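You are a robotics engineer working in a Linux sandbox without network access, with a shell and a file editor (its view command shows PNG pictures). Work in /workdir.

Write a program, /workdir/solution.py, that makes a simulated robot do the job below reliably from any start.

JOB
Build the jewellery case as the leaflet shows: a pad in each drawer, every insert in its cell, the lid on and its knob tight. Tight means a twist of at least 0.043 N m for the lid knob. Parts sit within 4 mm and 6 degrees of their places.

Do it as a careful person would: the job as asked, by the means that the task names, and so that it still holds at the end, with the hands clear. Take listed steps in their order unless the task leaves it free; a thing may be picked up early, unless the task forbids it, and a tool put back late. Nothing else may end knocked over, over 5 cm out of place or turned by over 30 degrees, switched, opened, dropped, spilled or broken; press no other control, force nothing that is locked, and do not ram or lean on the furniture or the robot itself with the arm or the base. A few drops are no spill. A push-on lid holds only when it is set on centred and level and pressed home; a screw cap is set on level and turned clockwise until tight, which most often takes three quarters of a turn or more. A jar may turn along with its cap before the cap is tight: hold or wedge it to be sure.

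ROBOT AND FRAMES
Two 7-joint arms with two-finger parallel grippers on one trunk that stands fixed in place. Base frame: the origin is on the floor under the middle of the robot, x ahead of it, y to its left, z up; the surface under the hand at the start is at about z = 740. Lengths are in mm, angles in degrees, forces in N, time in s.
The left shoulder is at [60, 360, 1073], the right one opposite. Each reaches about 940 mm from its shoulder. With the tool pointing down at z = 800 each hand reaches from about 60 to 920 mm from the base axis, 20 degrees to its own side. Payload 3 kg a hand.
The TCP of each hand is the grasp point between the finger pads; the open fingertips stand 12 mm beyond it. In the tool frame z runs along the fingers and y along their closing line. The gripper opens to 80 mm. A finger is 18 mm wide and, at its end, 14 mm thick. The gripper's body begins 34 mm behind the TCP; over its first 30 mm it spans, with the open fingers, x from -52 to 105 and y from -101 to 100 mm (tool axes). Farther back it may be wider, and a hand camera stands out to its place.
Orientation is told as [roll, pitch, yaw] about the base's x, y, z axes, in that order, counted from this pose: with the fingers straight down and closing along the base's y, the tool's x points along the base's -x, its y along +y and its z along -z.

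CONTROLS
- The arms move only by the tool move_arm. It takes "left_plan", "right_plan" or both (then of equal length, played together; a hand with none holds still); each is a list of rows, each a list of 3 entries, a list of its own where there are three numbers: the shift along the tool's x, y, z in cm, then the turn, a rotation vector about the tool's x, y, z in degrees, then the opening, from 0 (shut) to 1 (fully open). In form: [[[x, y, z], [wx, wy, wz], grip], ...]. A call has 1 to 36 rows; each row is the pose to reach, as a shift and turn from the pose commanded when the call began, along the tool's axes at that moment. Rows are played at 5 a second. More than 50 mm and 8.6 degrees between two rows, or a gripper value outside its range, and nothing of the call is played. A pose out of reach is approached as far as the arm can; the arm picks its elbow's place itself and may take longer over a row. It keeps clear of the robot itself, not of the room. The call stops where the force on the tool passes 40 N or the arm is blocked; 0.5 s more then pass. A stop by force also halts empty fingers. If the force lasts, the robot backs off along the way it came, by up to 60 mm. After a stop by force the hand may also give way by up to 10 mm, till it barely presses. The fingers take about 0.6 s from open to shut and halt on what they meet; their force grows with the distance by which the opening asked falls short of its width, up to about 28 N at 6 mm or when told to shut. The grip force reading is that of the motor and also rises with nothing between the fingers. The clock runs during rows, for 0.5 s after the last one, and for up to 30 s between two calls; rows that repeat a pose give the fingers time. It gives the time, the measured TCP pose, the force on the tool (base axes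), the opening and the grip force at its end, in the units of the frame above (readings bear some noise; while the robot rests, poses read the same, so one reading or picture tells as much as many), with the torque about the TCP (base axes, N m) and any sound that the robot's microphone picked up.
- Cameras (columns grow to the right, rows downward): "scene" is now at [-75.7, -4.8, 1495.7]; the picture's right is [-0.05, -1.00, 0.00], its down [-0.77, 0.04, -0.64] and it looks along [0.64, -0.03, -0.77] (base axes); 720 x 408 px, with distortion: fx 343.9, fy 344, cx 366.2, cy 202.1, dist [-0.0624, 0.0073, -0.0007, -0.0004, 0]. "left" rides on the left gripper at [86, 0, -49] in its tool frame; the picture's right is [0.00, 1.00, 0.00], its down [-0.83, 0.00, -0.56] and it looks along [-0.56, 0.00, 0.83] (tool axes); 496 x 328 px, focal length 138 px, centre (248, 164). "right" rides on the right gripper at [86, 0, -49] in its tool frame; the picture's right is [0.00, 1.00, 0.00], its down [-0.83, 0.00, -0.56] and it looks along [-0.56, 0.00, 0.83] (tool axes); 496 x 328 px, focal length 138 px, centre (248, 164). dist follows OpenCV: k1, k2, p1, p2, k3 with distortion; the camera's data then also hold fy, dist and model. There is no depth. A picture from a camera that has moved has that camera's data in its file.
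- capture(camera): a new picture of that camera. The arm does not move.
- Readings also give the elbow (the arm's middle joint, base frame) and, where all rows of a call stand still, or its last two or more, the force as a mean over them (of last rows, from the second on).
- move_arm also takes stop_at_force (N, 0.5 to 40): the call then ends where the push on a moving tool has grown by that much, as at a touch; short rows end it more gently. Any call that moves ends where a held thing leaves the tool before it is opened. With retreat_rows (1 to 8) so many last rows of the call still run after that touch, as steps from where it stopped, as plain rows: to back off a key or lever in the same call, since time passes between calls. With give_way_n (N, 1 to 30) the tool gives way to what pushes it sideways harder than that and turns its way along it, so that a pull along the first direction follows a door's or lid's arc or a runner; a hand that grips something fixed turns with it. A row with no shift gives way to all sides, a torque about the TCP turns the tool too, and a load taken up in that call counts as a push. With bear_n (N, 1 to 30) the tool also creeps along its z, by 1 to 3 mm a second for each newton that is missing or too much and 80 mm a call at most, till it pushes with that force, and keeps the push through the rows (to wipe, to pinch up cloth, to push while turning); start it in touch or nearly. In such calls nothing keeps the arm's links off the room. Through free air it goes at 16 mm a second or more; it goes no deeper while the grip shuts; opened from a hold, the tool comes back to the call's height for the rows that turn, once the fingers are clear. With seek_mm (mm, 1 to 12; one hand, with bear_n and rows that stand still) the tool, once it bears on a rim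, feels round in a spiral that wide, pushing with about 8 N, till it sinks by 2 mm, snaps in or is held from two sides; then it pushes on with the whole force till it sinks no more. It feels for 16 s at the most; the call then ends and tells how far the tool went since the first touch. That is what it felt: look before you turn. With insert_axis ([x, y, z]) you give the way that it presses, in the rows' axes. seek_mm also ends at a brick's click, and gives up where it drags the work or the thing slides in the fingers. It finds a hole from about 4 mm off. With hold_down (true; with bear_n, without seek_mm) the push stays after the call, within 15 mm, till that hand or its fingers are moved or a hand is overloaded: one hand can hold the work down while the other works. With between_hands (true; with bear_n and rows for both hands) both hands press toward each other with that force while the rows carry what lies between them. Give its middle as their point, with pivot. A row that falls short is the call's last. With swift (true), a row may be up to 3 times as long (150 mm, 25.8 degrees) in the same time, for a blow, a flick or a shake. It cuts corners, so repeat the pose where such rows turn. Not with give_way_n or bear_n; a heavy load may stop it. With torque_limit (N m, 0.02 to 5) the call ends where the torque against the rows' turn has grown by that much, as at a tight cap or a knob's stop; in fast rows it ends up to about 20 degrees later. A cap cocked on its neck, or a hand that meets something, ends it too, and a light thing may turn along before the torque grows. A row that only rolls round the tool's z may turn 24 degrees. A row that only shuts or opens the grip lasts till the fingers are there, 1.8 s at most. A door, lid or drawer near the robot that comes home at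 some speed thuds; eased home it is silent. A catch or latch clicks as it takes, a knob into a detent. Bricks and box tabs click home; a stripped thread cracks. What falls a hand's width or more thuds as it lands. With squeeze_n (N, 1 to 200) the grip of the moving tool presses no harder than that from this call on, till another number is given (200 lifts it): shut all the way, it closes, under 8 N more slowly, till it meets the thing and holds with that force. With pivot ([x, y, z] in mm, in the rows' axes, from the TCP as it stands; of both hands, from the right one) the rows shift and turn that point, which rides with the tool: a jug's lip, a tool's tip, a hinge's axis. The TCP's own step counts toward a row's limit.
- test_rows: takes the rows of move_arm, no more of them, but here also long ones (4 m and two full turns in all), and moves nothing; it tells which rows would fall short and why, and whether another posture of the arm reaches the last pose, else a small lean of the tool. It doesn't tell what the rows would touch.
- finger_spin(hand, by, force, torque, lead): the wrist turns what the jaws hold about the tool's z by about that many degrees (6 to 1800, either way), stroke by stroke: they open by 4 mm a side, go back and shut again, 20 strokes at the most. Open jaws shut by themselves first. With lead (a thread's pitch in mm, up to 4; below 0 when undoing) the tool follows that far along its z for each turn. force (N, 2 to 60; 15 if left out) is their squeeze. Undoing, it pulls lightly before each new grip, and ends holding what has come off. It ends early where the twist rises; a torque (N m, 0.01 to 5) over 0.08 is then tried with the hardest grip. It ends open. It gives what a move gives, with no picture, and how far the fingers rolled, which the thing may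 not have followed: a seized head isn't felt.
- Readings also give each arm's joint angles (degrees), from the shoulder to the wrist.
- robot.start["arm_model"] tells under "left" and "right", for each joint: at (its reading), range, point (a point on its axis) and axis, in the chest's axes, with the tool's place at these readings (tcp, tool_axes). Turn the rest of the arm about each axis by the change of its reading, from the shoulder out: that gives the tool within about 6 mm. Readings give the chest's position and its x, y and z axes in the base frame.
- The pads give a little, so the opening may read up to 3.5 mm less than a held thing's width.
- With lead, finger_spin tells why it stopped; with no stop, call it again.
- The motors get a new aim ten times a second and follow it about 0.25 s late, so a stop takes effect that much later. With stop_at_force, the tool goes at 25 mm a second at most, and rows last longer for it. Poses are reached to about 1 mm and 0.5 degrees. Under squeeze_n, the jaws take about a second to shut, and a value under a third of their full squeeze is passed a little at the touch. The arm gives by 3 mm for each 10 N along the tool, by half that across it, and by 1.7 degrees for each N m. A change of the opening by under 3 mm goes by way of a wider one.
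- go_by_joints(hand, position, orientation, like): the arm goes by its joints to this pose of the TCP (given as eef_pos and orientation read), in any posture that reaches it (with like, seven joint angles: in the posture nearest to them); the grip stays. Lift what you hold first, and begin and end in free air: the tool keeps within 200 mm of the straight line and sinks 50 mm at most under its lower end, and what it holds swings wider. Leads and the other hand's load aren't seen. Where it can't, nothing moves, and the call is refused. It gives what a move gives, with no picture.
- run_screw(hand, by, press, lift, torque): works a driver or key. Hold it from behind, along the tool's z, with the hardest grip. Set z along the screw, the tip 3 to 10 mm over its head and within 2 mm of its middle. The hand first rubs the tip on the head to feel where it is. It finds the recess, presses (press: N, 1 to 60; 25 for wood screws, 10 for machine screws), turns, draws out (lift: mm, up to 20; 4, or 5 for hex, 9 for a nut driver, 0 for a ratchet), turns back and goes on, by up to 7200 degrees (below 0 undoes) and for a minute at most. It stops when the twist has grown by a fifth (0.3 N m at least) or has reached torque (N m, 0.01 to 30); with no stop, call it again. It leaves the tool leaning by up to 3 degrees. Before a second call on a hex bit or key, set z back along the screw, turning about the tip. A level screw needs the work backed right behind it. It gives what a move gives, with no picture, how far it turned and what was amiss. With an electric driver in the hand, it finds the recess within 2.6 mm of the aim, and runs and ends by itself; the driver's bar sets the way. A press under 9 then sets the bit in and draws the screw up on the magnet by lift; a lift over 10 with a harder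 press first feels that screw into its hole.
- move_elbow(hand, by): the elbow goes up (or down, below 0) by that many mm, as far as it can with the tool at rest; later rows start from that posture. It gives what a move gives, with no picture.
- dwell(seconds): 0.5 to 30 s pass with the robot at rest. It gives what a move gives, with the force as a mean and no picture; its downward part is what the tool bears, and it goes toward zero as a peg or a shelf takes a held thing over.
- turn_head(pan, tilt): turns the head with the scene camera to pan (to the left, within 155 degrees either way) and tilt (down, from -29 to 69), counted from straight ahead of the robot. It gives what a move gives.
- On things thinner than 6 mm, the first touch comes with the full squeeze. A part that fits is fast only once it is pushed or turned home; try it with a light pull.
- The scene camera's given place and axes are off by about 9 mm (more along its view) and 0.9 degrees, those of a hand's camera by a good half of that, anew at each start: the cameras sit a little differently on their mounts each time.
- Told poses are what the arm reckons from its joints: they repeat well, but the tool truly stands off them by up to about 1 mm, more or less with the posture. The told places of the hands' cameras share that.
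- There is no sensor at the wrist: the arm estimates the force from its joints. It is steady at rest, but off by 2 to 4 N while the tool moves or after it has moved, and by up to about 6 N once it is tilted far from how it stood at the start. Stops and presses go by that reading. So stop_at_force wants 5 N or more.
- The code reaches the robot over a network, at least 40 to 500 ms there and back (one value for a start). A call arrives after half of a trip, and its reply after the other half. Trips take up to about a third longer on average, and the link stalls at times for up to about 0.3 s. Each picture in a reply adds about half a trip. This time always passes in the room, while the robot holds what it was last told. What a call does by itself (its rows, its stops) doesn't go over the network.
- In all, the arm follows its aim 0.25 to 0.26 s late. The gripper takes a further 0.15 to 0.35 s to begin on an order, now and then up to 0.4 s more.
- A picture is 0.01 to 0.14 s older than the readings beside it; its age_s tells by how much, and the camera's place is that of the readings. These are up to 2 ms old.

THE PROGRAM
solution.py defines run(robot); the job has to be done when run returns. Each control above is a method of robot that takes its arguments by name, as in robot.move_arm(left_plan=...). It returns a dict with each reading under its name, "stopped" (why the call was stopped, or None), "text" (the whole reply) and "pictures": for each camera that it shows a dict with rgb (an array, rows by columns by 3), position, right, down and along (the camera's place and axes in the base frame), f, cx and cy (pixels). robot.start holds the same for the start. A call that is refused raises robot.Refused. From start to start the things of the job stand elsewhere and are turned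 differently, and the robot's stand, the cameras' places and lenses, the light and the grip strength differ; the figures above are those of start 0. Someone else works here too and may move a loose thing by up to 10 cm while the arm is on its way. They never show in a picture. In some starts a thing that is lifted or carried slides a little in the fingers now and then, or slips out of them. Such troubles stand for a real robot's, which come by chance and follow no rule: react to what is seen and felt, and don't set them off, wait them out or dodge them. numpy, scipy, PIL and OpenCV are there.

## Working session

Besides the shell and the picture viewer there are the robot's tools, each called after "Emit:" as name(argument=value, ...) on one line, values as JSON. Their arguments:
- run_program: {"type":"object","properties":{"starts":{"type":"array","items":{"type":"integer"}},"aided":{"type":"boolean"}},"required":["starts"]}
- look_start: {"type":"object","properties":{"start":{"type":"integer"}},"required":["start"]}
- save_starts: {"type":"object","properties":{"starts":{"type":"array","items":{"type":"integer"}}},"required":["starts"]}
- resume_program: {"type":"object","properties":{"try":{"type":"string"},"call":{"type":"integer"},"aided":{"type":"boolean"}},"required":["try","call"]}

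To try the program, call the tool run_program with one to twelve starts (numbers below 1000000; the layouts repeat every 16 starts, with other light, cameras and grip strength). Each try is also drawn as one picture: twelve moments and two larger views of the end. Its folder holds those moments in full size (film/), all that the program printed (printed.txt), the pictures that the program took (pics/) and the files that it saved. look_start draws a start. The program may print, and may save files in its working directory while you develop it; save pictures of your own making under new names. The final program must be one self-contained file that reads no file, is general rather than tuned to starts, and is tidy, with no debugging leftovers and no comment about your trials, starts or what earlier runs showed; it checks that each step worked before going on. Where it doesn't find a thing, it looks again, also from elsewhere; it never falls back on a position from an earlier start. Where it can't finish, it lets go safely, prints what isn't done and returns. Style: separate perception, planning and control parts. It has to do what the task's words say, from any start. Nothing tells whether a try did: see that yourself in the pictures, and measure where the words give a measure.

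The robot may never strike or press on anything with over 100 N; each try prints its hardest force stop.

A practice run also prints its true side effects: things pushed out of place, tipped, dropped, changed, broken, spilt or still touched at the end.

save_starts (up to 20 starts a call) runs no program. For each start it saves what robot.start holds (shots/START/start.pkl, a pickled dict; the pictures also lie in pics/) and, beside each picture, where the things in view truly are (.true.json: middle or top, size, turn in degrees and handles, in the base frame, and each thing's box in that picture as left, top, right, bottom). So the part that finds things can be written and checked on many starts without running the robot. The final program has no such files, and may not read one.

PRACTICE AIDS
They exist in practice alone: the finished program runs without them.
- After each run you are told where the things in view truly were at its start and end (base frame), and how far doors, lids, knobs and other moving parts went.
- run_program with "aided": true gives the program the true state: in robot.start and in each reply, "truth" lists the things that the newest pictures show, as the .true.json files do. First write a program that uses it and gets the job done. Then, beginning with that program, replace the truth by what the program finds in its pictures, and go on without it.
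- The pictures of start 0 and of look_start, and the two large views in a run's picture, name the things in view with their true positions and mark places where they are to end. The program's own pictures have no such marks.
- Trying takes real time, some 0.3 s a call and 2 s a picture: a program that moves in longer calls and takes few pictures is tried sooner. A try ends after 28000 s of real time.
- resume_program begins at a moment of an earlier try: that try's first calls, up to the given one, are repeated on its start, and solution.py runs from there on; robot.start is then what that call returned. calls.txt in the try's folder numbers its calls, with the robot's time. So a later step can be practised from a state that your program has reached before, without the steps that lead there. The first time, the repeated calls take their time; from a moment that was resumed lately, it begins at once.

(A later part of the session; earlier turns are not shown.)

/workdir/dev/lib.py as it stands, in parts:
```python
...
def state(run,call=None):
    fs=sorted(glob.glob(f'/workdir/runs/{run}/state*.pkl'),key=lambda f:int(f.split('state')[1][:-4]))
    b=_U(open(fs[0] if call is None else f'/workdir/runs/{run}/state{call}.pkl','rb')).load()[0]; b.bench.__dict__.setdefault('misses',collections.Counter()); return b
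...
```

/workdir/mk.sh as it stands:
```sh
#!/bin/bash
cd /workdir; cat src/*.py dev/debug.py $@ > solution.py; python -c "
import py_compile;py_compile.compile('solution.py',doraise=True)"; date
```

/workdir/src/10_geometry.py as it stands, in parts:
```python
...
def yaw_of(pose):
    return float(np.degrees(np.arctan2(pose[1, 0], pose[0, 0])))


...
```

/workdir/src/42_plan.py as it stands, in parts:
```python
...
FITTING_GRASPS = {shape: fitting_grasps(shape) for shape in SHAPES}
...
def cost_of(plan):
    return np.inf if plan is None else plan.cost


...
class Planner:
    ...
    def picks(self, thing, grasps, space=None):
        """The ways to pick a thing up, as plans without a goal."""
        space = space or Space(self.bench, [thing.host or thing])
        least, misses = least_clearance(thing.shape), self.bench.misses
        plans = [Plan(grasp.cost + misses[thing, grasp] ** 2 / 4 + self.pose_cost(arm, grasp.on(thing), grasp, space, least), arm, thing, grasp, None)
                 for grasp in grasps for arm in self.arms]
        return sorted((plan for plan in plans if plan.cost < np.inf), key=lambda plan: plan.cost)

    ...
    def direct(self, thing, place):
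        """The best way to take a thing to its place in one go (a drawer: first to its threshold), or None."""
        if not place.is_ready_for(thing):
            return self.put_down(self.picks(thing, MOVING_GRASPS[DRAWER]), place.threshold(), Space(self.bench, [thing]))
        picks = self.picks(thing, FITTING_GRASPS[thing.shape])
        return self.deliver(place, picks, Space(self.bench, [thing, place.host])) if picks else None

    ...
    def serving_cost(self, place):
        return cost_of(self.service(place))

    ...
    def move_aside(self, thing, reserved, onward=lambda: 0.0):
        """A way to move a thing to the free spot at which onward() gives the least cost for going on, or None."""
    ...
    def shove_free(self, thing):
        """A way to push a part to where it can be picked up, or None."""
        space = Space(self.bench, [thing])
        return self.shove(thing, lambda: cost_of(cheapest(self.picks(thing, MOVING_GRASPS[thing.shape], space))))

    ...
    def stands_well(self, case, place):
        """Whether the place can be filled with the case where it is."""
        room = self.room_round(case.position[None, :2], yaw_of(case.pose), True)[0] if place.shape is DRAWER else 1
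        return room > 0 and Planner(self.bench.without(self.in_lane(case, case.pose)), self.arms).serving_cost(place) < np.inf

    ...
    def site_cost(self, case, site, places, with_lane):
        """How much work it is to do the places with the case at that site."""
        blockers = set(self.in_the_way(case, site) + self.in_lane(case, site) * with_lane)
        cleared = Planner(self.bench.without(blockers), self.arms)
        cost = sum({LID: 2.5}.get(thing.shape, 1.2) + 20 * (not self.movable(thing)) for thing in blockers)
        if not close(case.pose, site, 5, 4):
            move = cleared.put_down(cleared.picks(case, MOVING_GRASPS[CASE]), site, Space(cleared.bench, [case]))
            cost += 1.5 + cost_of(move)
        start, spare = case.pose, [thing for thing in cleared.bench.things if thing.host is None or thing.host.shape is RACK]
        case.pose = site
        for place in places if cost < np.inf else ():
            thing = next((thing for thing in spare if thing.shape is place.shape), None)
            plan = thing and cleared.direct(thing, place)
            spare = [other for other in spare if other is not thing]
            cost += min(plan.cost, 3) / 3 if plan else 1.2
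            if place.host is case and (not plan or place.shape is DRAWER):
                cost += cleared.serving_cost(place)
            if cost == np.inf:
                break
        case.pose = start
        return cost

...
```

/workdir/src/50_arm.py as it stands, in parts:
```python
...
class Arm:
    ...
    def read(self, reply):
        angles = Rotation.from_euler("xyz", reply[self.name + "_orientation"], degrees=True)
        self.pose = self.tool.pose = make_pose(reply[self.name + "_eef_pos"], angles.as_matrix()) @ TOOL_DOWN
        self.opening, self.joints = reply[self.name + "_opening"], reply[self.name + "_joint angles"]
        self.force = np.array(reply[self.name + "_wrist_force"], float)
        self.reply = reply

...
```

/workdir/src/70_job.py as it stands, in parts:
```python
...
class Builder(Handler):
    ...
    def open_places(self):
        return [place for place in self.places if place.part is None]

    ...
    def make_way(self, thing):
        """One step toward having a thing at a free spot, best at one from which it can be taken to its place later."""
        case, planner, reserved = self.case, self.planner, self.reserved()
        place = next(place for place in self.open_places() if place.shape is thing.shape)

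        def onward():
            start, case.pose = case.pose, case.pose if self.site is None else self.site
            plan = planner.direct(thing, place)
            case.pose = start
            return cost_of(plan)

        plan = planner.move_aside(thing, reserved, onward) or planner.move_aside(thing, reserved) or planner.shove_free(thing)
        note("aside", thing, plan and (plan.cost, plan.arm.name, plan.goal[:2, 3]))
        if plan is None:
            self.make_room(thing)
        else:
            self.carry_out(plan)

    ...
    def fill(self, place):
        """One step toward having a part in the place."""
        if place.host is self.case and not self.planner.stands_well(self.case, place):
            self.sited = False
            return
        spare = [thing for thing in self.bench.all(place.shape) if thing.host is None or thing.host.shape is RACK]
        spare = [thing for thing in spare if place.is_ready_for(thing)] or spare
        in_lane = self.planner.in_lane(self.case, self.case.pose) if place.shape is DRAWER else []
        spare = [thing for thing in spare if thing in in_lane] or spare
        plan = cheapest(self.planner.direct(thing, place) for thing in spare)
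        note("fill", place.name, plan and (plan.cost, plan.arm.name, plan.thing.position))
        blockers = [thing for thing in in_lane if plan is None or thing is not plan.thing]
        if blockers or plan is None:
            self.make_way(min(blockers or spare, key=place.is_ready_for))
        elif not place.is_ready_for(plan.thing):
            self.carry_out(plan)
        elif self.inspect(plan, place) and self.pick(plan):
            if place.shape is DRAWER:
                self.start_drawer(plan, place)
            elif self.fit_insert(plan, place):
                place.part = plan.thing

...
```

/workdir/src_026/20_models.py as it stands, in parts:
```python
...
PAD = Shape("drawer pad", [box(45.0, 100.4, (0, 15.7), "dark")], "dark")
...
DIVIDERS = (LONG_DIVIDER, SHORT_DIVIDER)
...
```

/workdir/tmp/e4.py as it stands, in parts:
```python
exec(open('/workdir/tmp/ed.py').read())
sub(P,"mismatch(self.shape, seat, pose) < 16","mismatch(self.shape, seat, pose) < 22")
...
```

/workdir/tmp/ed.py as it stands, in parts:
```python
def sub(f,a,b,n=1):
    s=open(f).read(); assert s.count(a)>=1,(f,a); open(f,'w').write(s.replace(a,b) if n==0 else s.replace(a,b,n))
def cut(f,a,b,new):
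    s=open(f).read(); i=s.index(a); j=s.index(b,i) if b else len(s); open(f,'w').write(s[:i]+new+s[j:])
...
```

```bash
cd /workdir && sed -n 222,365p src/42_plan.py
```

```text
    def __init__(self, name, shape, host, seat, rim, off_wall=0.0):
        self.name, self.shape, self.host, self.seat, self.rim, self.off_wall = name, shape, host, seat, rim, off_wall
        self.part, self.begun = None, None

    def way(self, grasp, seat):
        """The part's poses in the host's frame, from just before it enters to where the fingers let go.

        A drawer goes in with one corner first, is brought against that side of its bay and then turned straight."""
        if self.shape is DRAWER:
            side = -1 if seat[0, 3] > 0 else 1
            corner = shift(side * DRAWER_SIZE[0] / 2, DRAWER_SIZE[1] / 2)
            steps = [(-6, -3, 9), (6.5, -3, 9), (6.5, 1.5, 9), (7, 1.5, 0), (32, 0.7, 0)]
            return [seat @ shift(side * aside, depth - DRAWER_SIZE[1], 1.4) @ corner @ turn(z=side * yaw) @ inverse(corner)
                    for depth, aside, yaw in steps]
        depth = self.rim - seat[2, 3]
        release = raised(seat, depth + 1.2 - grasp.tips if self.shape in DROPPED_IN else 0)
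        return [shift(y=self.off_wall) @ pose for pose in (raised(seat, depth + 7 + SLIDE.get(self.shape, 0) / 2), release)]

    @property
    def headroom(self):
        """The height at which the fingertips clear the part even if it has stayed on the rim."""
        return self.host.position[2] + self.rim + self.shape.height + 6

    def approaches(self):
        """The poses in the host's frame round a drawer's threshold, at which the hand has to be able to take it."""
        offsets = [(-5, 16), (5, 16), (0, 45)] * (self.shape is DRAWER)
        return [shift(x, -DRAWER_SIZE[1] - y, -BAY_FLOOR) @ self.seat for x, y in offsets]

    def drawn(self, out):
        """The seat of a drawer that stands out of its bay by so much. Past its middle, its front sinks to the table."""
        sill = shift(0, -CASE_SIZE[1] / 2, BAY_FLOOR)
        slope = np.degrees(np.arcsin(BAY_FLOOR / out)) if out > DRAWER_SIZE[1] / 2 + 2 else 0
        return sill @ turn(x=slope) @ inverse(sill) @ shift(y=-out) @ self.seat

    def stands_out(self, pose):
        """By how much a drawer at that pose stands out of the bay."""
        return (self.seat - inverse(self.host.pose) @ pose)[1, 3]

    def threshold(self):
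        """Where a drawer stands on the table in front of its bay."""
        return self.host.pose @ shift(0, -DRAWER_SIZE[1] - 16, -BAY_FLOOR) @ self.seat

    def is_ready_for(self, thing):
        return self.shape is not DRAWER or (np.abs(to_vector(shift(y=-6) @ inverse(self.threshold()) @ thing.pose)) < (8, 26, 2, 3, 3, 12)).all()

    def seat_of(self, thing):
        """The seat in or just over which a fallen part lies, or None."""
        pose = inverse(self.host.pose) @ thing.pose
        if self.shape is DRAWER:
            out = self.stands_out(thing.pose)
            return self.drawn(out) if -8 < out < DRAWER_SIZE[1] - 14 and close(pose, self.drawn(out), 8, 8) else None
        seat = min(self.seats(), key=lambda seat: gap(seat, pose)[1])
        offset = np.abs(apply(pose, self.shape.middle) - apply(seat, self.shape.middle))
        if self.shape is ROLL:
            fits = (offset < (5, 9, 17)).all() and abs(pose[0, 0]) > 0.9
        elif self.shape is KNOB:
            fits = (offset < (3, 3, 6)).all() and abs(pose[2, 2]) > 0.93
        else:
            fits = self.shape in DROPPED_IN and (offset < (5, 5, 16)).all() and mismatch(self.shape, seat, pose) < 22
        return seat if fits else None

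    def seats(self):
        return [self.seat @ turn(z=angle) for angle in self.shape.symmetry]


def leaflet_places(case, drawers, lid):
    """The places in the leaflet's order."""
    rim, cell_x, cell_y = CASE_SIZE[2], 52.8, 25.1
    places = [Place("a pad in a drawer", PAD, drawer, shift(z=DRAWER_FLOOR), DRAWER_SIZE[2]) for drawer in drawers]
    places += [Place("a drawer in its bay", DRAWER, case, shift(bay * BAY_PITCH, (DRAWER_SIZE[1] - CASE_SIZE[1]) / 2, BAY_FLOOR), rim)
               for bay in (0, -1, 1)]
    places += [Place("the long divider", LONG_DIVIDER, case, shift(z=TRAY_FLOOR), rim)]
    places += [Place("a short divider", SHORT_DIVIDER, case, standing(x, 0, TRAY_FLOOR, 90), rim) for x in (-SLOT_X, SLOT_X)]
    places += [Place("a ring roll", ROLL, case, shift(-cell_x, y, TRAY_FLOOR), rim, off_wall)
               for y, off_wall in ((-41.7, 2.6), (-8.45, -1.8), (-26, 0))]
    places += [Place("a stud pad", STUD_PAD, case, shift(x, -cell_y, TRAY_FLOOR), rim) for x in (0, cell_x)]
    places += [Place("a watch pillow", PILLOW, case, shift(x, cell_y, TRAY_FLOOR), rim) for x in (0, cell_x)]
    return places + [Place("the lid", LID, case, shift(z=rim - LID_SKIRT), rim),
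                     Place("the knob", KNOB, lid, shift(z=KNOB_HOME + THREAD_LENGTH), STUD_TOP)]


Plan = collections.namedtuple("Plan", "cost arm thing grasp goal")
MEETINGS = list(itertools.product((540, 590), (0, -150, 150), (900, 950)))      # where a hand may pass a divider to the other
LANE = Shape("lane", [box(224, (-195, -50), (0, 1), "none")])
CASE_ROOM = Shape("room round the case", [box(*(CASE_SIZE[:2] + 50), (0, 1), "none")])


def in_lane(points):
    """Whether points of the case's frame lie where the drawers go in."""
    return (np.abs(points[..., 0]) < 108) & (points[..., 1] < 0) & (points[..., 1] > -195)


def cost_of(plan):
    return np.inf if plan is None else plan.cost


def cheapest(plans):
    return min((plan for plan in plans if cost_of(plan) < np.inf), key=cost_of, default=None)


class Planner:
    """Chooses the arm, the grasp and, where things must make room, free places for them."""

    def __init__(self, bench, arms):
        self.bench, self.arms = bench, arms

    @staticmethod
    def pose_cost(arm, tool, grasp, space, least=1.4):
        cost = arm.reach.cost(tool)
        return cost + space.cost(apply(tool, grasp.points), least) if cost < np.inf else cost

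    def picks(self, thing, grasps, space=None):
        """The ways to pick a thing up, as plans without a goal."""
        space = space or Space(self.bench, [thing.host or thing])
        least, misses = least_clearance(thing.shape), self.bench.misses
        plans = [Plan(grasp.cost + misses[thing, grasp] ** 2 / 4 + self.pose_cost(arm, grasp.on(thing), grasp, space, least), arm, thing, grasp, None)
                 for grasp in grasps for arm in self.arms]
        return sorted((plan for plan in plans if plan.cost < np.inf), key=lambda plan: plan.cost)

    def deliver(self, place, picks, space):
        """The best of the picks, completed by the seat in which it can put the thing, or None."""
        best = None
        for pick, seat in itertools.product(picks, place.seats()):
            if best is not None and pick.cost >= best.cost:
                break
            poses = place.way(pick.grasp, seat) + place.approaches()
            cost = pick.cost + max(self.pose_cost(pick.arm, place.host.pose @ pose @ pick.grasp.pose, pick.grasp, space) for pose in poses)
            if cost < (np.inf if best is None else best.cost):
                best = pick._replace(cost=cost, goal=seat)
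        return best

    def direct(self, thing, place):
        """The best way to take a thing to its place in one go (a drawer: first to its threshold), or None."""
        if not place.is_ready_for(thing):
            return self.put_down(self.picks(thing, MOVING_GRASPS[DRAWER]), place.threshold(), Space(self.bench, [thing]))
        picks = self.picks(thing, FITTING_GRASPS[thing.shape])
        return self.deliver(place, picks, Space(self.bench, [thing, place.host])) if picks else None

    def service(self, place):
        """The best arm and grasp with which to put a part in that place, or None."""
        picks = [Plan(0, arm, None, grasp, None) for arm in self.arms for grasp in FITTING_GRASPS[place.shape]]
        return self.deliver(place, picks, Space(self.bench, [place.host]))
```

```bash
cd /workdir && cat src/60_build.py; cat src/50_arm.py
```

```text
SURVEY = [(600, 200, 960, 70, -10), (620, 130, 1020, 0, 15), (620, 400, 1020, 0, 15), (600, 250, 960, -90, 0), (600, 230, 960, -180, 10)]
PARKING = (600, 620, 990)
BACKS = {PILLOW: (80, 50, 25, 0), DRAWER: (30, 0)}


class Handler:
    """Moves the arms over the table, looks for things and shifts them."""

    def __init__(self, robot):
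        self.bench = Bench()
        self.arms = [Arm(robot, name, self.bench) for name in ("left", "right")]
        self.planner = Planner(self.bench, self.arms)
        self.knocks = 0

    # ------------------------------------------------------------------------------------- moving

    def move(self, arm, goal, grip=None, rest=0):
        """Takes the tool to the goal over everything on the table."""
        for _ in range(2):
            if arm.load is not None:
                reached = arm.play(self.planner.carriage(arm, goal) + [goal] * rest)
            else:
                reached = arm.go(*(self.planner.flight(arm, goal) if self.bench.ground else [goal]), grip=grip, rest=rest)
            if reached:
                return arm.true_up()
            note("travel failed", gap(goal, arm.pose), arm.joints, _told(arm.reply))
            if "force" in (arm.reply["stopped"] or ""):
                self.knocks += 1
                if self.knocks > 3:
                    raise Stuck(f"the {arm.name} arm runs into something that isn't seen")
                break
            if "out of reach" in arm.reply["text"]:
                arm.go(raised(arm.aim, max(0.0, TABLE_Z + 220 - arm.aim[2, 3])))
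                arm.unwind(*(arm.reach.easy_pose(arm.aim, spot) for spot in ((600, 150, 990), (600, 360, 1050), PARKING)))
        arm.reach.missed.append(goal)
        raise Setback(f"the {arm.name} arm didn't get there")

    def park(self, arm):
        """Takes an arm out of the other one's way, and its elbow up."""
        if not arm.parked:
            self.move(arm, arm.reach.easy_pose(arm.aim, PARKING))
            arm.parked = True
            if arm.wound_up:
                note("wound", arm.joints)
                arm.unwind(arm.aim)

    def travel(self, arm, goal, grip=None, rest=0):
        for other in self.arms:
            if other is not arm:
                self.park(other)
        arm.parked = False
        self.move(arm, goal, grip, rest)

    # ------------------------------------------------------------------------------------ looking

    def survey(self):
        """Finds all the parts, and which way the case faces."""
        views = []
        for arm in self.arms:
            self.park(arm)
        for arm in self.arms:
            for x, y, z, yaw, pitch in SURVEY:
                self.travel(arm, tool_pose((x, arm.reach.side * y, z), arm.reach.side * yaw, pitch), FULL_OPENING, rest=3)
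                views.append(arm.look())
        missing = self.bench.take_stock(views)
        if missing:
            raise Stuck("not found: " + ", ".join(shape.name for shape in missing))
        case = self.bench.all(CASE)[0]
        for side in (1, -1):
            if not face_case(case, views):
                views += self.side_view(case, side)
        face_case(case, views)

    def side_view(self, case, side):
        """A slanting view of one of the case's long sides, if an arm can get one."""
        space, points = Space(self.bench), hand_points(FULL_OPENING)
        for distance, yaw, arm in itertools.product((90, 50), (0, 45, -45), self.arms):
            tool = case.pose @ tool_pose((0, side * (55 + distance), 130), yaw - side * 90)
            if arm.reach.cost(tool) < np.inf and space.clearance(apply(tool, points)) > 15:
                self.travel(arm, tool, rest=3)
                return [arm.look()]
        return []

    def look_down(self, arm, tool, top, grip=None, backs=None):
        if arm.wound_up and arm.load is None:
            self.park(arm)
        self.travel(arm, self.planner.lookout(arm, tool, top, backs or (50, 25, 0)), grip, rest=3)
        return arm.look()

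    def locate(self, arm, thing, view):
        """Measures a thing on the table anew. If it isn't there, it searches round about and returns False."""
        if self.bench.measure_standing(thing, view):
            self.bench.keep_track(view, thing)
            return True
        views, vantages = [view], self.planner.vantages(arm, thing.position, 250, TABLE_Z + 130)
        while not self.bench.search(thing, views):
            if not vantages:
                self.bench.lost = thing
                raise Setback(f"the {thing.shape.name} no longer stands where it did")
            self.travel(arm, vantages.pop(0), rest=3)
            views.append(arm.look())
        return False

    def look_round(self, spot, height, top):
        """Views of a spot from several sides, by the arm that can get most of them."""
        arm, poses = max(((arm, self.planner.vantages(arm, spot, height, top)) for arm in self.arms),
                         key=lambda pair: len(pair[1]) - pair[0].parked / 2)
        views = []
        for pose in poses:
            self.travel(arm, pose, 60, rest=3)
            views.append(arm.look())
        return views

    def find_lost(self):
        """Finds the lost thing, however it lies: first from high up, in wider and wider circles, then from close by."""
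        bench, thing = self.bench, self.bench.lost
        thing.ride(None)
        last = np.r_[thing.centre[:2], TABLE_Z]
        for arm in self.arms:
            if not arm.parked:
                arm.go(raised(arm.aim, np.clip(TABLE_Z + 170 - arm.aim[2, 3], 0, 60)))
        for spot in [last] + [last + apply(turn(z=angle), (reach, 0, 0)) for reach in (200, 420) for angle in range(0, 360, 60)]:
            views = self.look_round(spot, 250, TABLE_Z + 130) if bench.ground.room_at(spot) > 0 or spot is last else []
            if views and bench.search_fallen(thing, views, spot, 160):
                top = apply(thing.pose, thing.shape.vertices)[:, 2].max()
                views = self.look_round(thing.centre, 90 + thing.shape.radius, top) + views
                if bench.search_fallen(thing, views[:5], thing.centre, 30):
                    return
        raise Stuck(f"the {thing.shape.name} is nowhere to be seen")

    # ----------------------------------------------------------------------------------- handling

    def pick(self, plan):
        """Picks the thing up. False if it turns out to stand otherwise than planned for."""
        arm, thing, grasp = plan.arm, plan.thing, plan.grasp
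        expected, top = thing.pose, thing.position[2] + thing.shape.height
        view = self.look_down(arm, grasp.on(thing), top, max(grasp.opening, 40), BACKS.get(thing.shape))
        if thing.host is not None:
            self.bench.measure(thing.host, view, ON_TABLE)
            self.bench.measure(thing, view, (2, 1, 0, 0.5, 0, 1))
        elif not self.locate(arm, thing, view):
            return False
        if not close(expected, thing.pose, 6, 8) or thing.shape is PILLOW and self.bench.lengthwise[thing] < 1.2:
            return False
        goal = grasp.on(thing)
        above = raised(goal, thing.shape.height - grasp.tips + 6)
        self.bench.misses[thing, grasp] += 1
        self.travel(arm, above, grasp.opening, rest=1)
        if arm.feel_to(goal) < 2.5 and arm.take(thing, grasp):
            self.bench.misses.clear()
            return True
        note("pick failed")
        arm.go(above)
        if sum(self.bench.misses.values()) % 2 == 0:
            self.bench.lost = thing
        return False

    def stand(self, plan, rest=None):
        """Stands the held thing on the table, or sets it on the edge from which it tips to rest.

        A thing with a rest may be held otherwise than is thought; if it touches early it is let go all the same."""
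        arm, thing, goal = plan.arm, plan.thing, plan.goal @ inverse(plan.thing.seat)
        self.travel(arm, raised(goal, 12 if rest is None else 25), rest=1)
        early = arm.feel_to(raised(goal, -0.3), 7, 3) > 9
        if early and rest is None:
            self.bench.keep_track(self.look_down(arm, arm.aim, TABLE_Z + 40), thing)
            raise Setback(f"something is in the {thing.shape.name}'s way")
        clear = self.overhang(arm.aim, thing)
        arm.let_go(None, plan.goal if rest is None else rest, 9)
        arm.go(make_pose((clear + 12) * way_up(arm.aim)) @ arm.aim)
        if early or not stands_on_table(thing):
            self.bench.lost = thing

    @staticmethod
    def overhang(tool, thing):
        """How far the tool has to come up for its fingertips to clear a thing."""
        tips = apply(tool, [(x, 0, TIP) for x in (-9, 9)]) @ way_up(tool)
        return (apply(thing.pose, thing.shape.vertices) @ way_up(tool)).max() - tips.min()

    def carry_out(self, plan):
        """Moves a thing from one spot on the table to another. True if it was stood there."""
        if plan.grasp in SHOVES[plan.thing.shape]:
            self.shove(plan)
            return False
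        picked = self.pick(plan)
        if picked:
            self.stand(plan)
        return picked

    def set_down(self, arm, reserved):
        """Lays the held thing on a free spot near by."""
        thing = arm.load
        way = self.planner.set_down(Plan(0, arm, thing, arm.grasp, None), self.planner.free_spots(thing, reserved))
        if way is None:
            raise Stuck(f"there is no room to set the {thing.shape.name} down")
        self.stand(*way)

    def pick_fallen(self, plan):
        """Picks up a thing that doesn't stand on the table. False if the fingers don't find it."""
        arm, thing, grasp = plan.arm, plan.thing, plan.grasp
        goal = grasp.on(thing)
        up, clear, to_table = way_up(goal), self.overhang(goal, thing) + 8, 4 * lies_flat(thing)
        above = make_pose(clear * up) @ goal
        self.travel(arm, make_pose(8 * up) @ above, grasp.opening)
        arm.arrive(above, 8 * up, PAD_POINTS, 2)
        short = arm.feel(((goal - arm.pose)[:3, 3] @ up - to_table) * up, 7, 3) - to_table
        if short < 3 and arm.take(thing, grasp):
            arm.go(make_pose(12 * up) @ arm.aim, step=6)
            return True
        note("pick failed", short)
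        arm.go(above)
        return False

    def turn_over(self, plan, rest):
        """Lays a fallen thing on a free spot, upright or a quarter turn nearer to it."""
        note("turn over", plan.thing, plan.arm.name, plan.grasp.spot, "lean", 180 - tilt_of(plan.grasp.on(plan.thing)), 180 - tilt_of(plan.goal @ plan.grasp.pose), "tilt", tilt_of(plan.thing.pose), tilt_of(plan.goal), tilt_of(rest), rest[:2, 3])
        if self.pick_fallen(plan):
            self.stand(plan, rest)

    def hand_over(self, give, take):
        """Passes a flat divider from the hand that pinches it to the one that holds it upright. False if it isn't passed."""
        giver, taker, divider = give.arm, take.arm, give.thing

        def drawn_back(arm, tool):
            return shift(y=130 * arm.reach.side) @ tool @ shift(z=-50)

        if not self.pick_fallen(give):
            return False
        self.travel(giver, give.goal @ inverse(divider.seat), rest=3)
        taker.parked = False
        self.move(taker, drawn_back(taker, take.grasp.on(divider)), 24)
        taker.go(take.grasp.on(divider) @ shift(z=-30), step=20, rest=3)
        giver.play([giver.aim])
        self.bench.measure(divider, taker.look(), (4, 1.5, 0.5, 0.5, 0.5, 4), about=make_pose(give.grasp.pose[:3, 3]))
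        goal = take.grasp.on(divider)
        taker.arrive(goal @ shift(z=-22), -8 * goal[:3, 2], PAD_POINTS, 3)
        passed = taker.feel_to(goal) < 3 and taker.take(divider, take.grasp)
        if passed:
            giver.load = None
            giver.set_grip(give.grasp.opening)
        leaver = giver if passed else taker
        leaver.go(leaver.aim @ shift(z=-25), drawn_back(leaver, leaver.aim), step=20)
        return passed

    def shove(self, plan):
        """Pushes a thing over the table with the fingertips."""
        arm, thing = plan.arm, plan.thing
        start, drop = thing.pose, thing.shape.height - plan.grasp.tips + 8
        note("shove", thing, start[:2, 3], plan.goal[:2, 3])
        self.locate(arm, thing, self.look_down(arm, plan.grasp.on(thing), TABLE_Z + thing.shape.height, 60))
        if not close(start, thing.pose, 6, 8):
            return
        self.travel(arm, raised(plan.grasp.on(thing), drop), plan.grasp.width, rest=2)
        if arm.feel_to(plan.grasp.on(thing)) < 2.5:
            move = plan.goal[:3, 3] - start[:3, 3]
            made = 1 - (arm.feel(move, 10, 5) + 5) / np.linalg.norm(move)
            thing.pose = make_pose(max(made, 0) * move) @ thing.pose
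            arm.go(make_pose(-4 * move / np.linalg.norm(move)) @ arm.aim)
        arm.go(raised(arm.aim, drop))
        self.locate(arm, thing, self.look_down(arm, plan.grasp.on(thing), TABLE_Z + thing.shape.height, 60))

# ========================================================================================= control


class Setback(Exception):
    """A step didn't work, and the job goes on from how things are."""


class Stuck(Exception):
    """The job can't go on."""


class Arm:
    """One arm with its gripper and its camera."""

    def __init__(self, robot, name, bench):
        self.robot, self.name, self.bench = robot, name, bench
        self.reach = Reach(robot.start, name)
        self.tool = Thing(hand_shape(FULL_OPENING), np.eye(4))
        self.read(robot.start)
        self.aim, self.grip = self.pose, min(self.opening, FULL_OPENING)
        self.camera = Camera(robot.start["pictures"][name], self.pose)
        self.load, self.grasp, self.held_opening, self.parked = None, None, 0.0, False

    def read(self, reply):
        angles = Rotation.from_euler("xyz", reply[self.name + "_orientation"], degrees=True)
        self.pose = self.tool.pose = make_pose(reply[self.name + "_eef_pos"], angles.as_matrix()) @ TOOL_DOWN
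        self.opening, self.joints = reply[self.name + "_opening"], reply[self.name + "_joint angles"]
        self.force = np.array(reply[self.name + "_wrist_force"], float)
        self.reply = reply

    def send(self, poses, **options):
        """One call with a row for each pose. True if the last one was reached without a stop."""
        steps = [to_vector(inverse(self.aim) @ pose) for pose in poses]
        rows = [[(step[:3] / 10).tolist(), step[3:].tolist(), self.grip / FULL_OPENING] for step in steps]
        self.read(self.robot.move_arm(**{self.name + "_plan": rows}, **options))
        distance, angle = gap(poses[-1], self.pose)
        reached = not self.reply["stopped"] and distance < 6 and angle < 3
        self.aim = poses[-1] if reached and "bear_n" not in options else self.pose
        return reached

    def play(self, poses, grip=None, **options):
        """Plays rows through the poses. True if the last one was reached without a stop."""
        self.grip = self.grip if grip is None else float(np.clip(grip, 0, FULL_OPENING))
        reached = True
        while poses and reached:
            count = next((k + 1 for k, pose in enumerate(poses[:36]) if gap(self.aim, pose)[1] > 130), 36)
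            reached, poses = self.send(poses[:count], **options), poses[count:]
        if self.load is not None:
            self.check_load()
        return reached

    def true_up(self):
        """Forgets the drift between the aim and the tool that builds up on a long way."""
        self.aim = make_pose(self.pose[:3, 3], self.aim[:3, :3])

    def check_load(self):
        if "left the tool" in (self.reply["stopped"] or ""):
            self.send([self.aim] * 8)
        if self.opening < max(self.held_opening / 2, self.held_opening - 12):
            note("DROPPED", self.load, self.load.position, self.opening)
            self.bench.lost, self.load = self.load, None
            self.bench.lost.ride(None)
            raise Setback(f"the {self.bench.lost.shape.name} slipped out of the fingers")

    @property
    def wound_up(self):
        """Whether the elbow has swung far round from the top."""
        return abs(self.joints[2]) > 60 and abs(self.joints[1]) > 10

    def unwind(self, *goals):
        """Goes by the joints, with the elbow at the top, to the first of the goals that it can. The tool swings on the way."""
        for goal in goals:
            angles = Rotation.from_matrix((goal @ TOOL_DOWN)[:3, :3]).as_euler("xyz", degrees=True)
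            with contextlib.suppress(self.robot.Refused):
                self.read(self.robot.go_by_joints(hand=self.name, position=goal[:3, 3].tolist(), orientation=angles.tolist(),
                                                  like=self.reach.posture(goal)))
                break
        else:
            note("refused")
            self.read(self.robot.move_elbow(hand=self.name, by=200))
        self.aim = self.pose
        note("unwound", self.name, self.joints)

    def go(self, *goals, grip=None, step=45.0, rest=0, **options):
        """Straight legs through the goals, with so many still rows at the end."""
        poses = [self.aim]
        for goal in goals:
            poses += self.reach.leg(poses[-1], goal, step)
        return self.play(poses[1:] + [poses[-1]] * rest, grip, **options)

    def arrive(self, goal, run_up, points, tries=5):
        """Comes to the goal by way of the run-up, and again with a corrected aim while the joints'
        friction leaves the points (in the tool frame) off to the side."""
        aim, direction = goal, run_up / np.linalg.norm(run_up)
        for _ in range(tries):
            if not self.go(make_pose(run_up) @ aim, aim, step=10, rest=3):
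                return False
            error = apply(self.pose, points) - apply(goal, points)
            note("arrive", np.abs(error).max(axis=0))
            if np.abs(error - np.outer(error @ direction, direction)).max() < 0.35:
                break
            aim = aim @ between(np.eye(4), inverse(self.pose) @ goal, 0.8)
        return True

    def feel(self, move, force=7.0, step=3.0):
        """Shifts the tool, stopping at a touch. Returns by how much it fell short."""
        start, length = self.aim, np.linalg.norm(move)
        before, count = self.pose[:3, 3], int(np.ceil(length / step))
        self.play([make_pose(move * k / count) @ start for k in range(1, count + 1)], stop_at_force=force)
        note("feel", move, self.pose[:3, 3] - before, self.force, bool(self.reply["stopped"]))
        return length - (self.pose[:3, 3] - before) @ move / length

    def feel_to(self, goal, force=8.0, step=5.0):
        """The same, to the position of a pose."""
        return self.feel((goal - self.pose)[:3, 3], force, step)

    def press(self, force):
        """Pushes straight down till the push has grown by that force, and eases off again."""
        start = self.pose
        self.feel(-0.4 * force * UP, force, 1.5)
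        self.go(start)

    def seek(self):
        """Bears lightly on a rim and feels round for the way in."""
        down = self.aim[:3, :3].T @ -UP
        self.play([self.aim] * 8, bear_n=8, insert_axis=down.tolist(), seek_mm=2.5)
        note("seek", self.pose[:3, 3], self.force, _told(self.reply))
        if not self.reply["stopped"]:
            self.go(raised(self.aim, 3))
            self.aim = self.pose

    def spin(self, degrees, torque):
        """Turns what is between the fingers clockwise and lets go of it. True if the twist rose to the torque."""
        self.read(self.robot.finger_spin(hand=self.name, by=degrees, force=15, torque=torque, lead=THREAD_PITCH))
        self.aim, self.grip = self.pose, self.opening
        note("spin", self.pose[:3, 3], self.reply["stopped"], _told(self.reply))
        return "twist" in self.reply["text"]

    def set_grip(self, opening, squeeze=200):
        self.play([self.aim], opening, squeeze_n=squeeze)

    def take(self, thing, grasp):
        """Shuts the fingers on a thing. False, with the fingers open again, if they don't find its width."""
        self.set_grip(0, PINCH if thing.shape in DIVIDERS and grasp.width > 10 else SQUEEZE.get(thing.shape, 200))
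        if thing.shape is PILLOW:
            self.play([self.aim] * 6)
        note("grip", thing, self.opening, grasp.width, self.reply[self.name + "_gripper_force"])
        least = grasp.width / 2 if thing.shape is PILLOW else max(grasp.width - 4, 0.4)
        if not least < self.opening < grasp.width + 2:
            self.set_grip(max(grasp.opening, self.opening + 5))
            return False
        offset = to_vector(inverse(grasp.on(thing)) @ self.pose) * (1, 0, 1, 0, 1, 0)
        thing.host, thing.seat = self.tool, inverse(grasp.pose @ from_vector(offset))
        self.load, self.grasp, self.held_opening = thing, grasp, self.opening
        return True

    def let_go(self, host, seat, play=7.0):
        """Opens the fingers by so much and leaves the load at its seat in the host, or on the table."""
        self.load.host, self.load.seat, self.load = host, seat, None
        self.set_grip(self.grasp.width + play)

    def look(self):
        picture = self.robot.capture(camera=self.name)["pictures"][self.name]
        return View(picture, self.camera, self.pose, self.opening, self.bench)
```

```bash
cd /workdir && sed -n 365,412p src/42_plan.py; cat dev/debug.py; cat dev/lib.py; cat tmp/ed.py
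```

```text
    def serving_cost(self, place):
        return cost_of(self.service(place))

    def put_down(self, picks, pose, space):
        """The best of the picks with which the thing can be stood at a pose, or None."""
        costs = [self.pose_cost(pick.arm, pose @ pick.grasp.pose, pick.grasp, space, least_clearance(pick.thing.shape)) for pick in picks]
        return cheapest(pick._replace(cost=pick.cost + cost, goal=pose) for pick, cost in zip(picks, costs))

    def free_spots(self, thing, reserved, wanted=40):
        """Poses on the table that leave room round the thing, the roomy and near ones first."""
        taken = np.zeros(WHOLE_TABLE.x.shape, np.uint8)
        for other in self.bench.things + reserved:
            if other is not thing and not other.rides(thing):
                WHOLE_TABLE.paint(taken, apply(other.pose, other.shape.vertices))
        room = np.minimum(ndimage.distance_transform_edt(taken == 0) * WHOLE_TABLE.cell, self.bench.ground.room)
        centres = np.c_[WHOLE_TABLE.x[::6, ::6].ravel(), WHOLE_TABLE.y[::6, ::6].ravel()]
        centres = centres[room[WHOLE_TABLE.cells(centres)] > thing.shape.size[:2].min() / 2 + 8]
        spots = []
        for yaw in range(0, 360, 30):
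            outline = apply(turn(z=yaw), base_points(thing.shape))[:, :2]
            least = room[WHOLE_TABLE.cells(centres[:, None] + outline)].min(axis=1)
            costs = (wanted - least.clip(0, wanted)) / 8 + np.linalg.norm(centres - thing.position[:2], axis=1) / 200
            spots += [(cost, x, y, yaw) for cost, (x, y) in zip(costs[least > 10], centres[least > 10])]
        return sorted(spots)

    def move_aside(self, thing, reserved, onward=lambda: 0.0):
        """A way to move a thing to the free spot at which onward() gives the least cost for going on, or None."""
        picks, start, best = self.picks(thing, MOVING_GRASPS[thing.shape])[:12], thing.pose, None
        space = Space(self.bench, [thing])
        for spot_cost, x, y, yaw in self.free_spots(thing, reserved) if picks else ():
            if spot_cost + picks[0].cost + 1 > cost_of(best):
                break
            thing.pose = standing(x, y, TABLE_Z, yaw)
            plan = self.put_down(picks, thing.pose, space)
            best = cheapest([best, plan and plan._replace(cost=spot_cost + plan.cost + onward())])
        thing.pose = start
        return best

    def set_down(self, held, spots):
        """A way to lay the thing of a plan on one of the free spots, as upright as its grasp allows, and its pose at rest."""
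        space, (_, pose, rest) = Space(self.bench, [held.thing]), landing(held.thing.shape, held.grasp)
        near = (spot for spot in spots if 280 < np.linalg.norm(spot[1:3] - held.arm.reach.shoulder[:2]) < 660)
        for _, x, y, yaw in itertools.islice(near, 2500) if pose is not None else ():
            plan = self.put_down([held._replace(cost=0)], standing(x, y, 0, yaw) @ pose, space)
            if plan and plan.cost < 0.4:
                return plan, standing(x, y, 0, yaw) @ rest
        return None


# ---- development only
import pickle, os, sys, types, io, time, traceback
np.set_printoptions(precision=2, suppress=True, linewidth=200)
_S = dict(calls=0, t=0, looks=0, bench=None)
_log = open("log.txt", "w")
_SHAPES = {s.name: s for s in (CASE, LID, KNOB, FULL_RACK, DRAWER, PAD, ROLL, STUD_PAD, PILLOW, RACK, LONG_DIVIDER, SHORT_DIVIDER)}


def _fmt(a):
    if isinstance(a, Thing): return a.shape.name
    if isinstance(a, View): return "v%d" % getattr(a, "n", -1)
    if isinstance(a, (float, np.floating)): return "%.2f" % a
    if isinstance(a, (tuple, list)): return "(" + ",".join(_fmt(b) for b in a) + ")"
    return str(a)


def _told(reply):
    return [l[:230] for l in reply["text"].split("\n") if l and not l.startswith(("left_", "right_", "chest", "head", "t:"))]


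def note(*a):
    _log.write("[%d %.0f] " % (_S["calls"], _S["t"]) + " ".join(_fmt(b) for b in a) + "\n"); _log.flush()
    if isinstance(a[-1], View) and hasattr(a[-1], "n"):
        pickle.dump([(t.shape.name, t.pose) for t in _S["bench"].things], open("look%03d.after" % a[-1].n, "wb"))


class _Proxy:
    def __init__(self, robot): self._r, self.start, self.Refused = robot, robot.start, robot.Refused
    def __getattr__(self, name):
        def call(**kw):
            reply = getattr(self._r, name)(**kw)
            _S["calls"] += 1; _S["t"] = reply.get("t", _S["t"]); _S["reply"] = reply
            if reply.get("stopped") and name != "finger_spin" and "stop_at_force" not in kw: note("STOPPED", reply["stopped"])
            extra = [l for l in reply["text"].split("\n") if l.lower().startswith(("sound", "heard", "micro"))]
            if extra: note("SOUND", *extra)
            return reply
        return call


_look = Arm.look
def _dev_look(self):
    view = _look(self); view.n = _S["looks"]; _S["looks"] += 1
    things = [(t.shape.name, t.pose) for t in _S["bench"].things]
    note("JOINTS", self.name, [int(j) for j in self.joints])
    pickle.dump(dict(pic=_S["reply"]["pictures"][self.name], pose=self.pose, op=self.opening, arm=self.name, cam=dict(self.camera.__dict__),
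                     things=things, hosts=[None if t.host is None else _S['bench'].things.index(t.host) if t.host in _S['bench'].things else -1 for t in _S['bench'].things], call=_S["calls"], truth=_S["reply"].get("truth")), open("look%03d.pkl" % view.n, "wb"))
    truth = _S["reply"].get("truth")
    if truth and self.load is not None:
        t = self.load; mid = apply(t.pose, (t.shape.vertices.min(axis=0) + t.shape.vertices.max(axis=0)) / 2)
        items = truth["things"] if isinstance(truth, dict) else truth
        best = min((i for i in items if "centre" in i), key=lambda i: np.linalg.norm(mid - i["centre"]))
        if np.linalg.norm(mid - best["centre"]) < 25:
            note("TRUE", best["name"], "tool-axes", (best["centre"] - mid) @ self.pose[:3, :3], "yaw", wrap(best.get("yaw", 0) - yaw_of(t.pose), 90), "tilt", best.get("tilt"))
    return view
Arm.look = _dev_look


class _P(pickle.Pickler):
    def persistent_id(self, o):
        if isinstance(o, _Proxy): return "robot"
        if isinstance(o, type) and o.__name__ == "Refused": return "robot"
        if isinstance(o, Shape) and o.name in _SHAPES: return o.name
        if isinstance(o, type) and globals().get(o.__name__) is o and o.__module__ == __name__: return "class " + o.__name__


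def checkpoint(builder):
    note("CHECKPOINT")
    for arm in builder.arms: arm.reply = {k: v for k, v in arm.reply.items() if k != "pictures"}
    _P(open("state%d.pkl" % _S["calls"], "wb")).dump((builder, _S["calls"], _S["looks"]))


def run(robot):
    robot = _Proxy(robot)
    if "arm_model" not in robot.start or robot.start["t"] > 0:
        class U(pickle.Unpickler):
            def persistent_load(self, i): return robot if i == "robot" else globals()[i[6:]] if i.startswith("class ") else _SHAPES[i]
        builder, _S["calls"], _S["looks"] = U(open("/workdir/runs/" + RESUME + ".pkl", "rb")).load()
    else:
        builder = Builder(robot)
    _S["bench"] = builder.bench
    t0 = time.process_time()
    try:
        builder.refusal = robot.Refused; builder.__dict__.setdefault("knocks", 0); builder.__dict__.setdefault("pressed", set()); builder.bench.__dict__.setdefault("misses", collections.Counter()); [a.reach.__dict__.setdefault("missed", []) for a in builder.arms]
        globals().get("experiment", Builder.build)(builder)
    except Exception:
        note("EXC", traceback.format_exc()[-900:]); print(traceback.format_exc().strip().split("\n")[-1][-100:])
    if "experiment" not in globals(): builder.withdraw()
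    note("cpu", time.process_time() - t0)
import sys,time,glob,json,pickle,os
for f in sorted(glob.glob('/workdir/src/*.py')): exec(compile(open(f).read(),f,'exec'))
exec(open('/workdir/dev/vis.py').read())
def rd(r,n):
    return make_pose(r[n+'_eef_pos'],Rotation.from_euler('xyz',r[n+'_orientation'],degrees=True).as_matrix())@TOOL_DOWN
def survey(s,run='006'):
    d=pickle.load(open(glob.glob(f'/workdir/runs/{run}*_start{s}/survey.pkl')[0],'rb')); st=d['start']
    cams={n:Camera(st['pictures'][n],rd(st,n)) for n in('left','right')}
    vs=[]
    for v in sorted(d['views'],key=lambda v:abs(tool_yaw(v['pose']))+abs(v['pose'][1,3])/100):
        w=View(v['pic'],cams[v['arm']],v['pose'],v['op'],Bench()); w.raw=v; vs.append(w)
    return vs,cams,st
def truth(s):
    return json.load(open(glob.glob(f'/workdir/shots/{s%16}/pics/*scene.true.json')[0]))['things']
SH={x.name:x for x in(CASE,LID,KNOB,FULL_RACK,DRAWER,PAD,ROLL,STUD_PAD,PILLOW,RACK,LONG_DIVIDER,SHORT_DIVIDER)}
def solved(s):
    vs,cams,st=survey(s); a,b=pickle.load(open(f'/workdir/tmp/found{s}.pkl','rb'))
    for n in cams: cams[n].mount=b[n]
    return vs,cams,st,[Thing(SH[n],p) for n,p in a]
def g8(a,lo=0,hi=1): return cv2.cvtColor((soft(a,lo,hi)*255).astype(np.uint8)[::-1,::-1].copy(),cv2.COLOR_GRAY2BGR)
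def note(*a): pass
class FakeArm:
    def __init__(s,st,n): s.name=n; s.reach=Reach(st,n)
def bench(s):
    a,g,st=pickle.load(open(f'/workdir/tmp/bench{s}.pkl','rb')); th=[Thing(SH[n],p) for n,p,h in a]
    for t,(n,p,h) in zip(th,a): t.host=None if h is None else th[h]
    G=Ground.__new__(Ground); G.__dict__=g
    return Bench(th,G),st
def look(run,n,after=False):
    d=pickle.load(open(f'/workdir/runs/{run}/look{n:03d}.pkl','rb'))
    c=Camera.__new__(Camera); c.__dict__=d['cam']
    th=pickle.load(open(f'/workdir/runs/{run}/look{n:03d}.after','rb')) if after else d['things']
    th=[Thing(SH[a],p) for a,p in th]; tool=Thing(hand_shape(80),d['pose'])
    for k,h in enumerate(d.get('hosts',())):
        if h is not None: th[k].ride(tool if h<0 else th[h])
    b=Bench(th,ground(run)); v=View(d['pic'],c,d['pose'],d['op'],b); v.raw=d; v.bench=b
    return v,th
def raw(v,sc=1): return cv2.resize(np.asarray(v.raw['pic']['rgb'])[:,:,2::-1].copy(),None,fx=sc,fy=sc,interpolation=cv2.INTER_CUBIC)
def survey2(run,n=10):
    "fresh (uncalibrated) survey views of a run"
    cams={}; vs=[]
    for k in range(n):
        d=pickle.load(open(f'/workdir/runs/{run}/look{k:03d}.pkl','rb'))
        if d['arm'] not in cams:
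            c=Camera.__new__(Camera); c.told_mount=c.mount=d['cam']['told_mount']; c.table_colour=None; cams[d['arm']]=c
        v=View(d['pic'],cams[d['arm']],d['pose'],d['op'],Bench()); v.raw=d; vs.append(v)
    return vs,cams

class _U(pickle.Unpickler):
    def persistent_load(self,i): return None if i=='robot' else globals()[i[6:]] if i.startswith('class ') else SH[i]
def state(run,call=None):
    fs=sorted(glob.glob(f'/workdir/runs/{run}/state*.pkl'),key=lambda f:int(f.split('state')[1][:-4]))
    b=_U(open(fs[0] if call is None else f'/workdir/runs/{run}/state{call}.pkl','rb')).load()[0]; b.bench.__dict__.setdefault('misses',collections.Counter()); return b
_G={}
def ground(run):
    if run not in _G:
        try: _G[run]=state(run).bench.ground
        except Exception: _G[run]=None
    return _G[run]
def _told(r): return ''
def checkpoint(b): pass
def sub(f,a,b,n=1):
    s=open(f).read(); assert s.count(a)>=1,(f,a); open(f,'w').write(s.replace(a,b) if n==0 else s.replace(a,b,n))
def cut(f,a,b,new):
    s=open(f).read(); i=s.index(a); j=s.index(b,i) if b else len(s); open(f,'w').write(s[:i]+new+s[j:])
G,M,V,F,B,R,P,A,C=['/workdir/src/'+n+'.py' for n in '10_geometry 20_models 30_vision 35_find 38_bench 40_reach 42_plan 50_arm 60_build'.split()]
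D='/workdir/dev/debug.py'
J='/workdir/src/70_job.py'
```

```bash
cd /workdir && cp -r src src_028 && cat > tmp/e.py <<'EOF'
exec(open('/workdir/tmp/ed.py').read())
cut(J,'''        def onward():
            start, case.pose''','''        note("aside"''','''        def onward(in_one_go):
            start, case.pose = case.pose, case.pose if self.site is None else self.site
            cost = sum(planner.serving_cost(own) for own in self.open_places() if own.host is thing and own.shape is PAD)
            cost += cost_of(planner.direct(thing, place)) if in_one_go else 0
            case.pose = start
            return cost

        plan = (planner.move_aside(thing, reserved, lambda: onward(True)) or planner.move_aside(thing, reserved, lambda: onward(False))
                or planner.shove_free(thing))
''')
sub(J,'''        if place.host is self.case and not self.planner.stands_well(self.case, place):
            self.sited = False
            return
''','''        if place.shape is PAD and self.planner.serving_cost(place) == np.inf:
            self.make_way(place.host)
            return
        if place.host is self.case and not self.planner.stands_well(self.case, place):
            self.sited = False
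            return
''')
sub(J,'''        if blockers or plan is None:
            self.make_way(min(''','''        if plan is None and place.shape in DIVIDERS and any(self.planner.picks(thing, FITTING_GRASPS[thing.shape]) for thing in spare):
            self.sited = False
        elif blockers or plan is None:
            self.make_way(min(''')
sub(P,'''            cost += min(plan.cost, 3) / 3 if plan else 1.2''','''            cost += min(plan.cost, 3) / 3 if plan else 6 if place.shape in DIVIDERS else 1.2''')
EOF
python tmp/e.py && ./mk.sh && cat > tmp/t75.py <<'EOF'
exec(open('/workdir/dev/lib.py').read())
import glob
print(sorted(int(f.split('state')[1][:-4]) for f in glob.glob('/workdir/runs/028_start75/state*.pkl')))
b=state('028_start75',82)
b.__dict__.setdefault('pressed',set())
def note(*a): print(*a)
b.carry_out=lambda plan: print('carry',plan.thing.shape.name,plan.cost,plan.arm.name,plan.thing.position,plan.goal[:3,3],yaw_of(plan.goal))
p=b.open_places()[0]; print(p.name,b.sited,b.planner.serving_cost(p))
t=time.time(); b.fill(p); print(time.time()-t)
EOF
python tmp/t75.py
```

```text
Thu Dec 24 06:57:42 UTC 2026
[23, 33, 36, 45, 64, 82, 92, 101, 111, 120, 129, 138, 147, 156, 165, 174, 183, 192, 201, 210, 219, 228, 237, 246, 255, 264, 273, 282, 291, 300, 309, 318, 327, 336, 345, 354]
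a pad in a drawer True inf
aside <__main__.Thing object at 0x7fe8cd27e9f0> (np.float64(2.9246502300457466), 'left', array([610.,  95.]))
carry drawer 2.9246502300457466 left [497.71  16.4  740.  ] [610.  95. 740.] 0.0
0.08568525314331055
```

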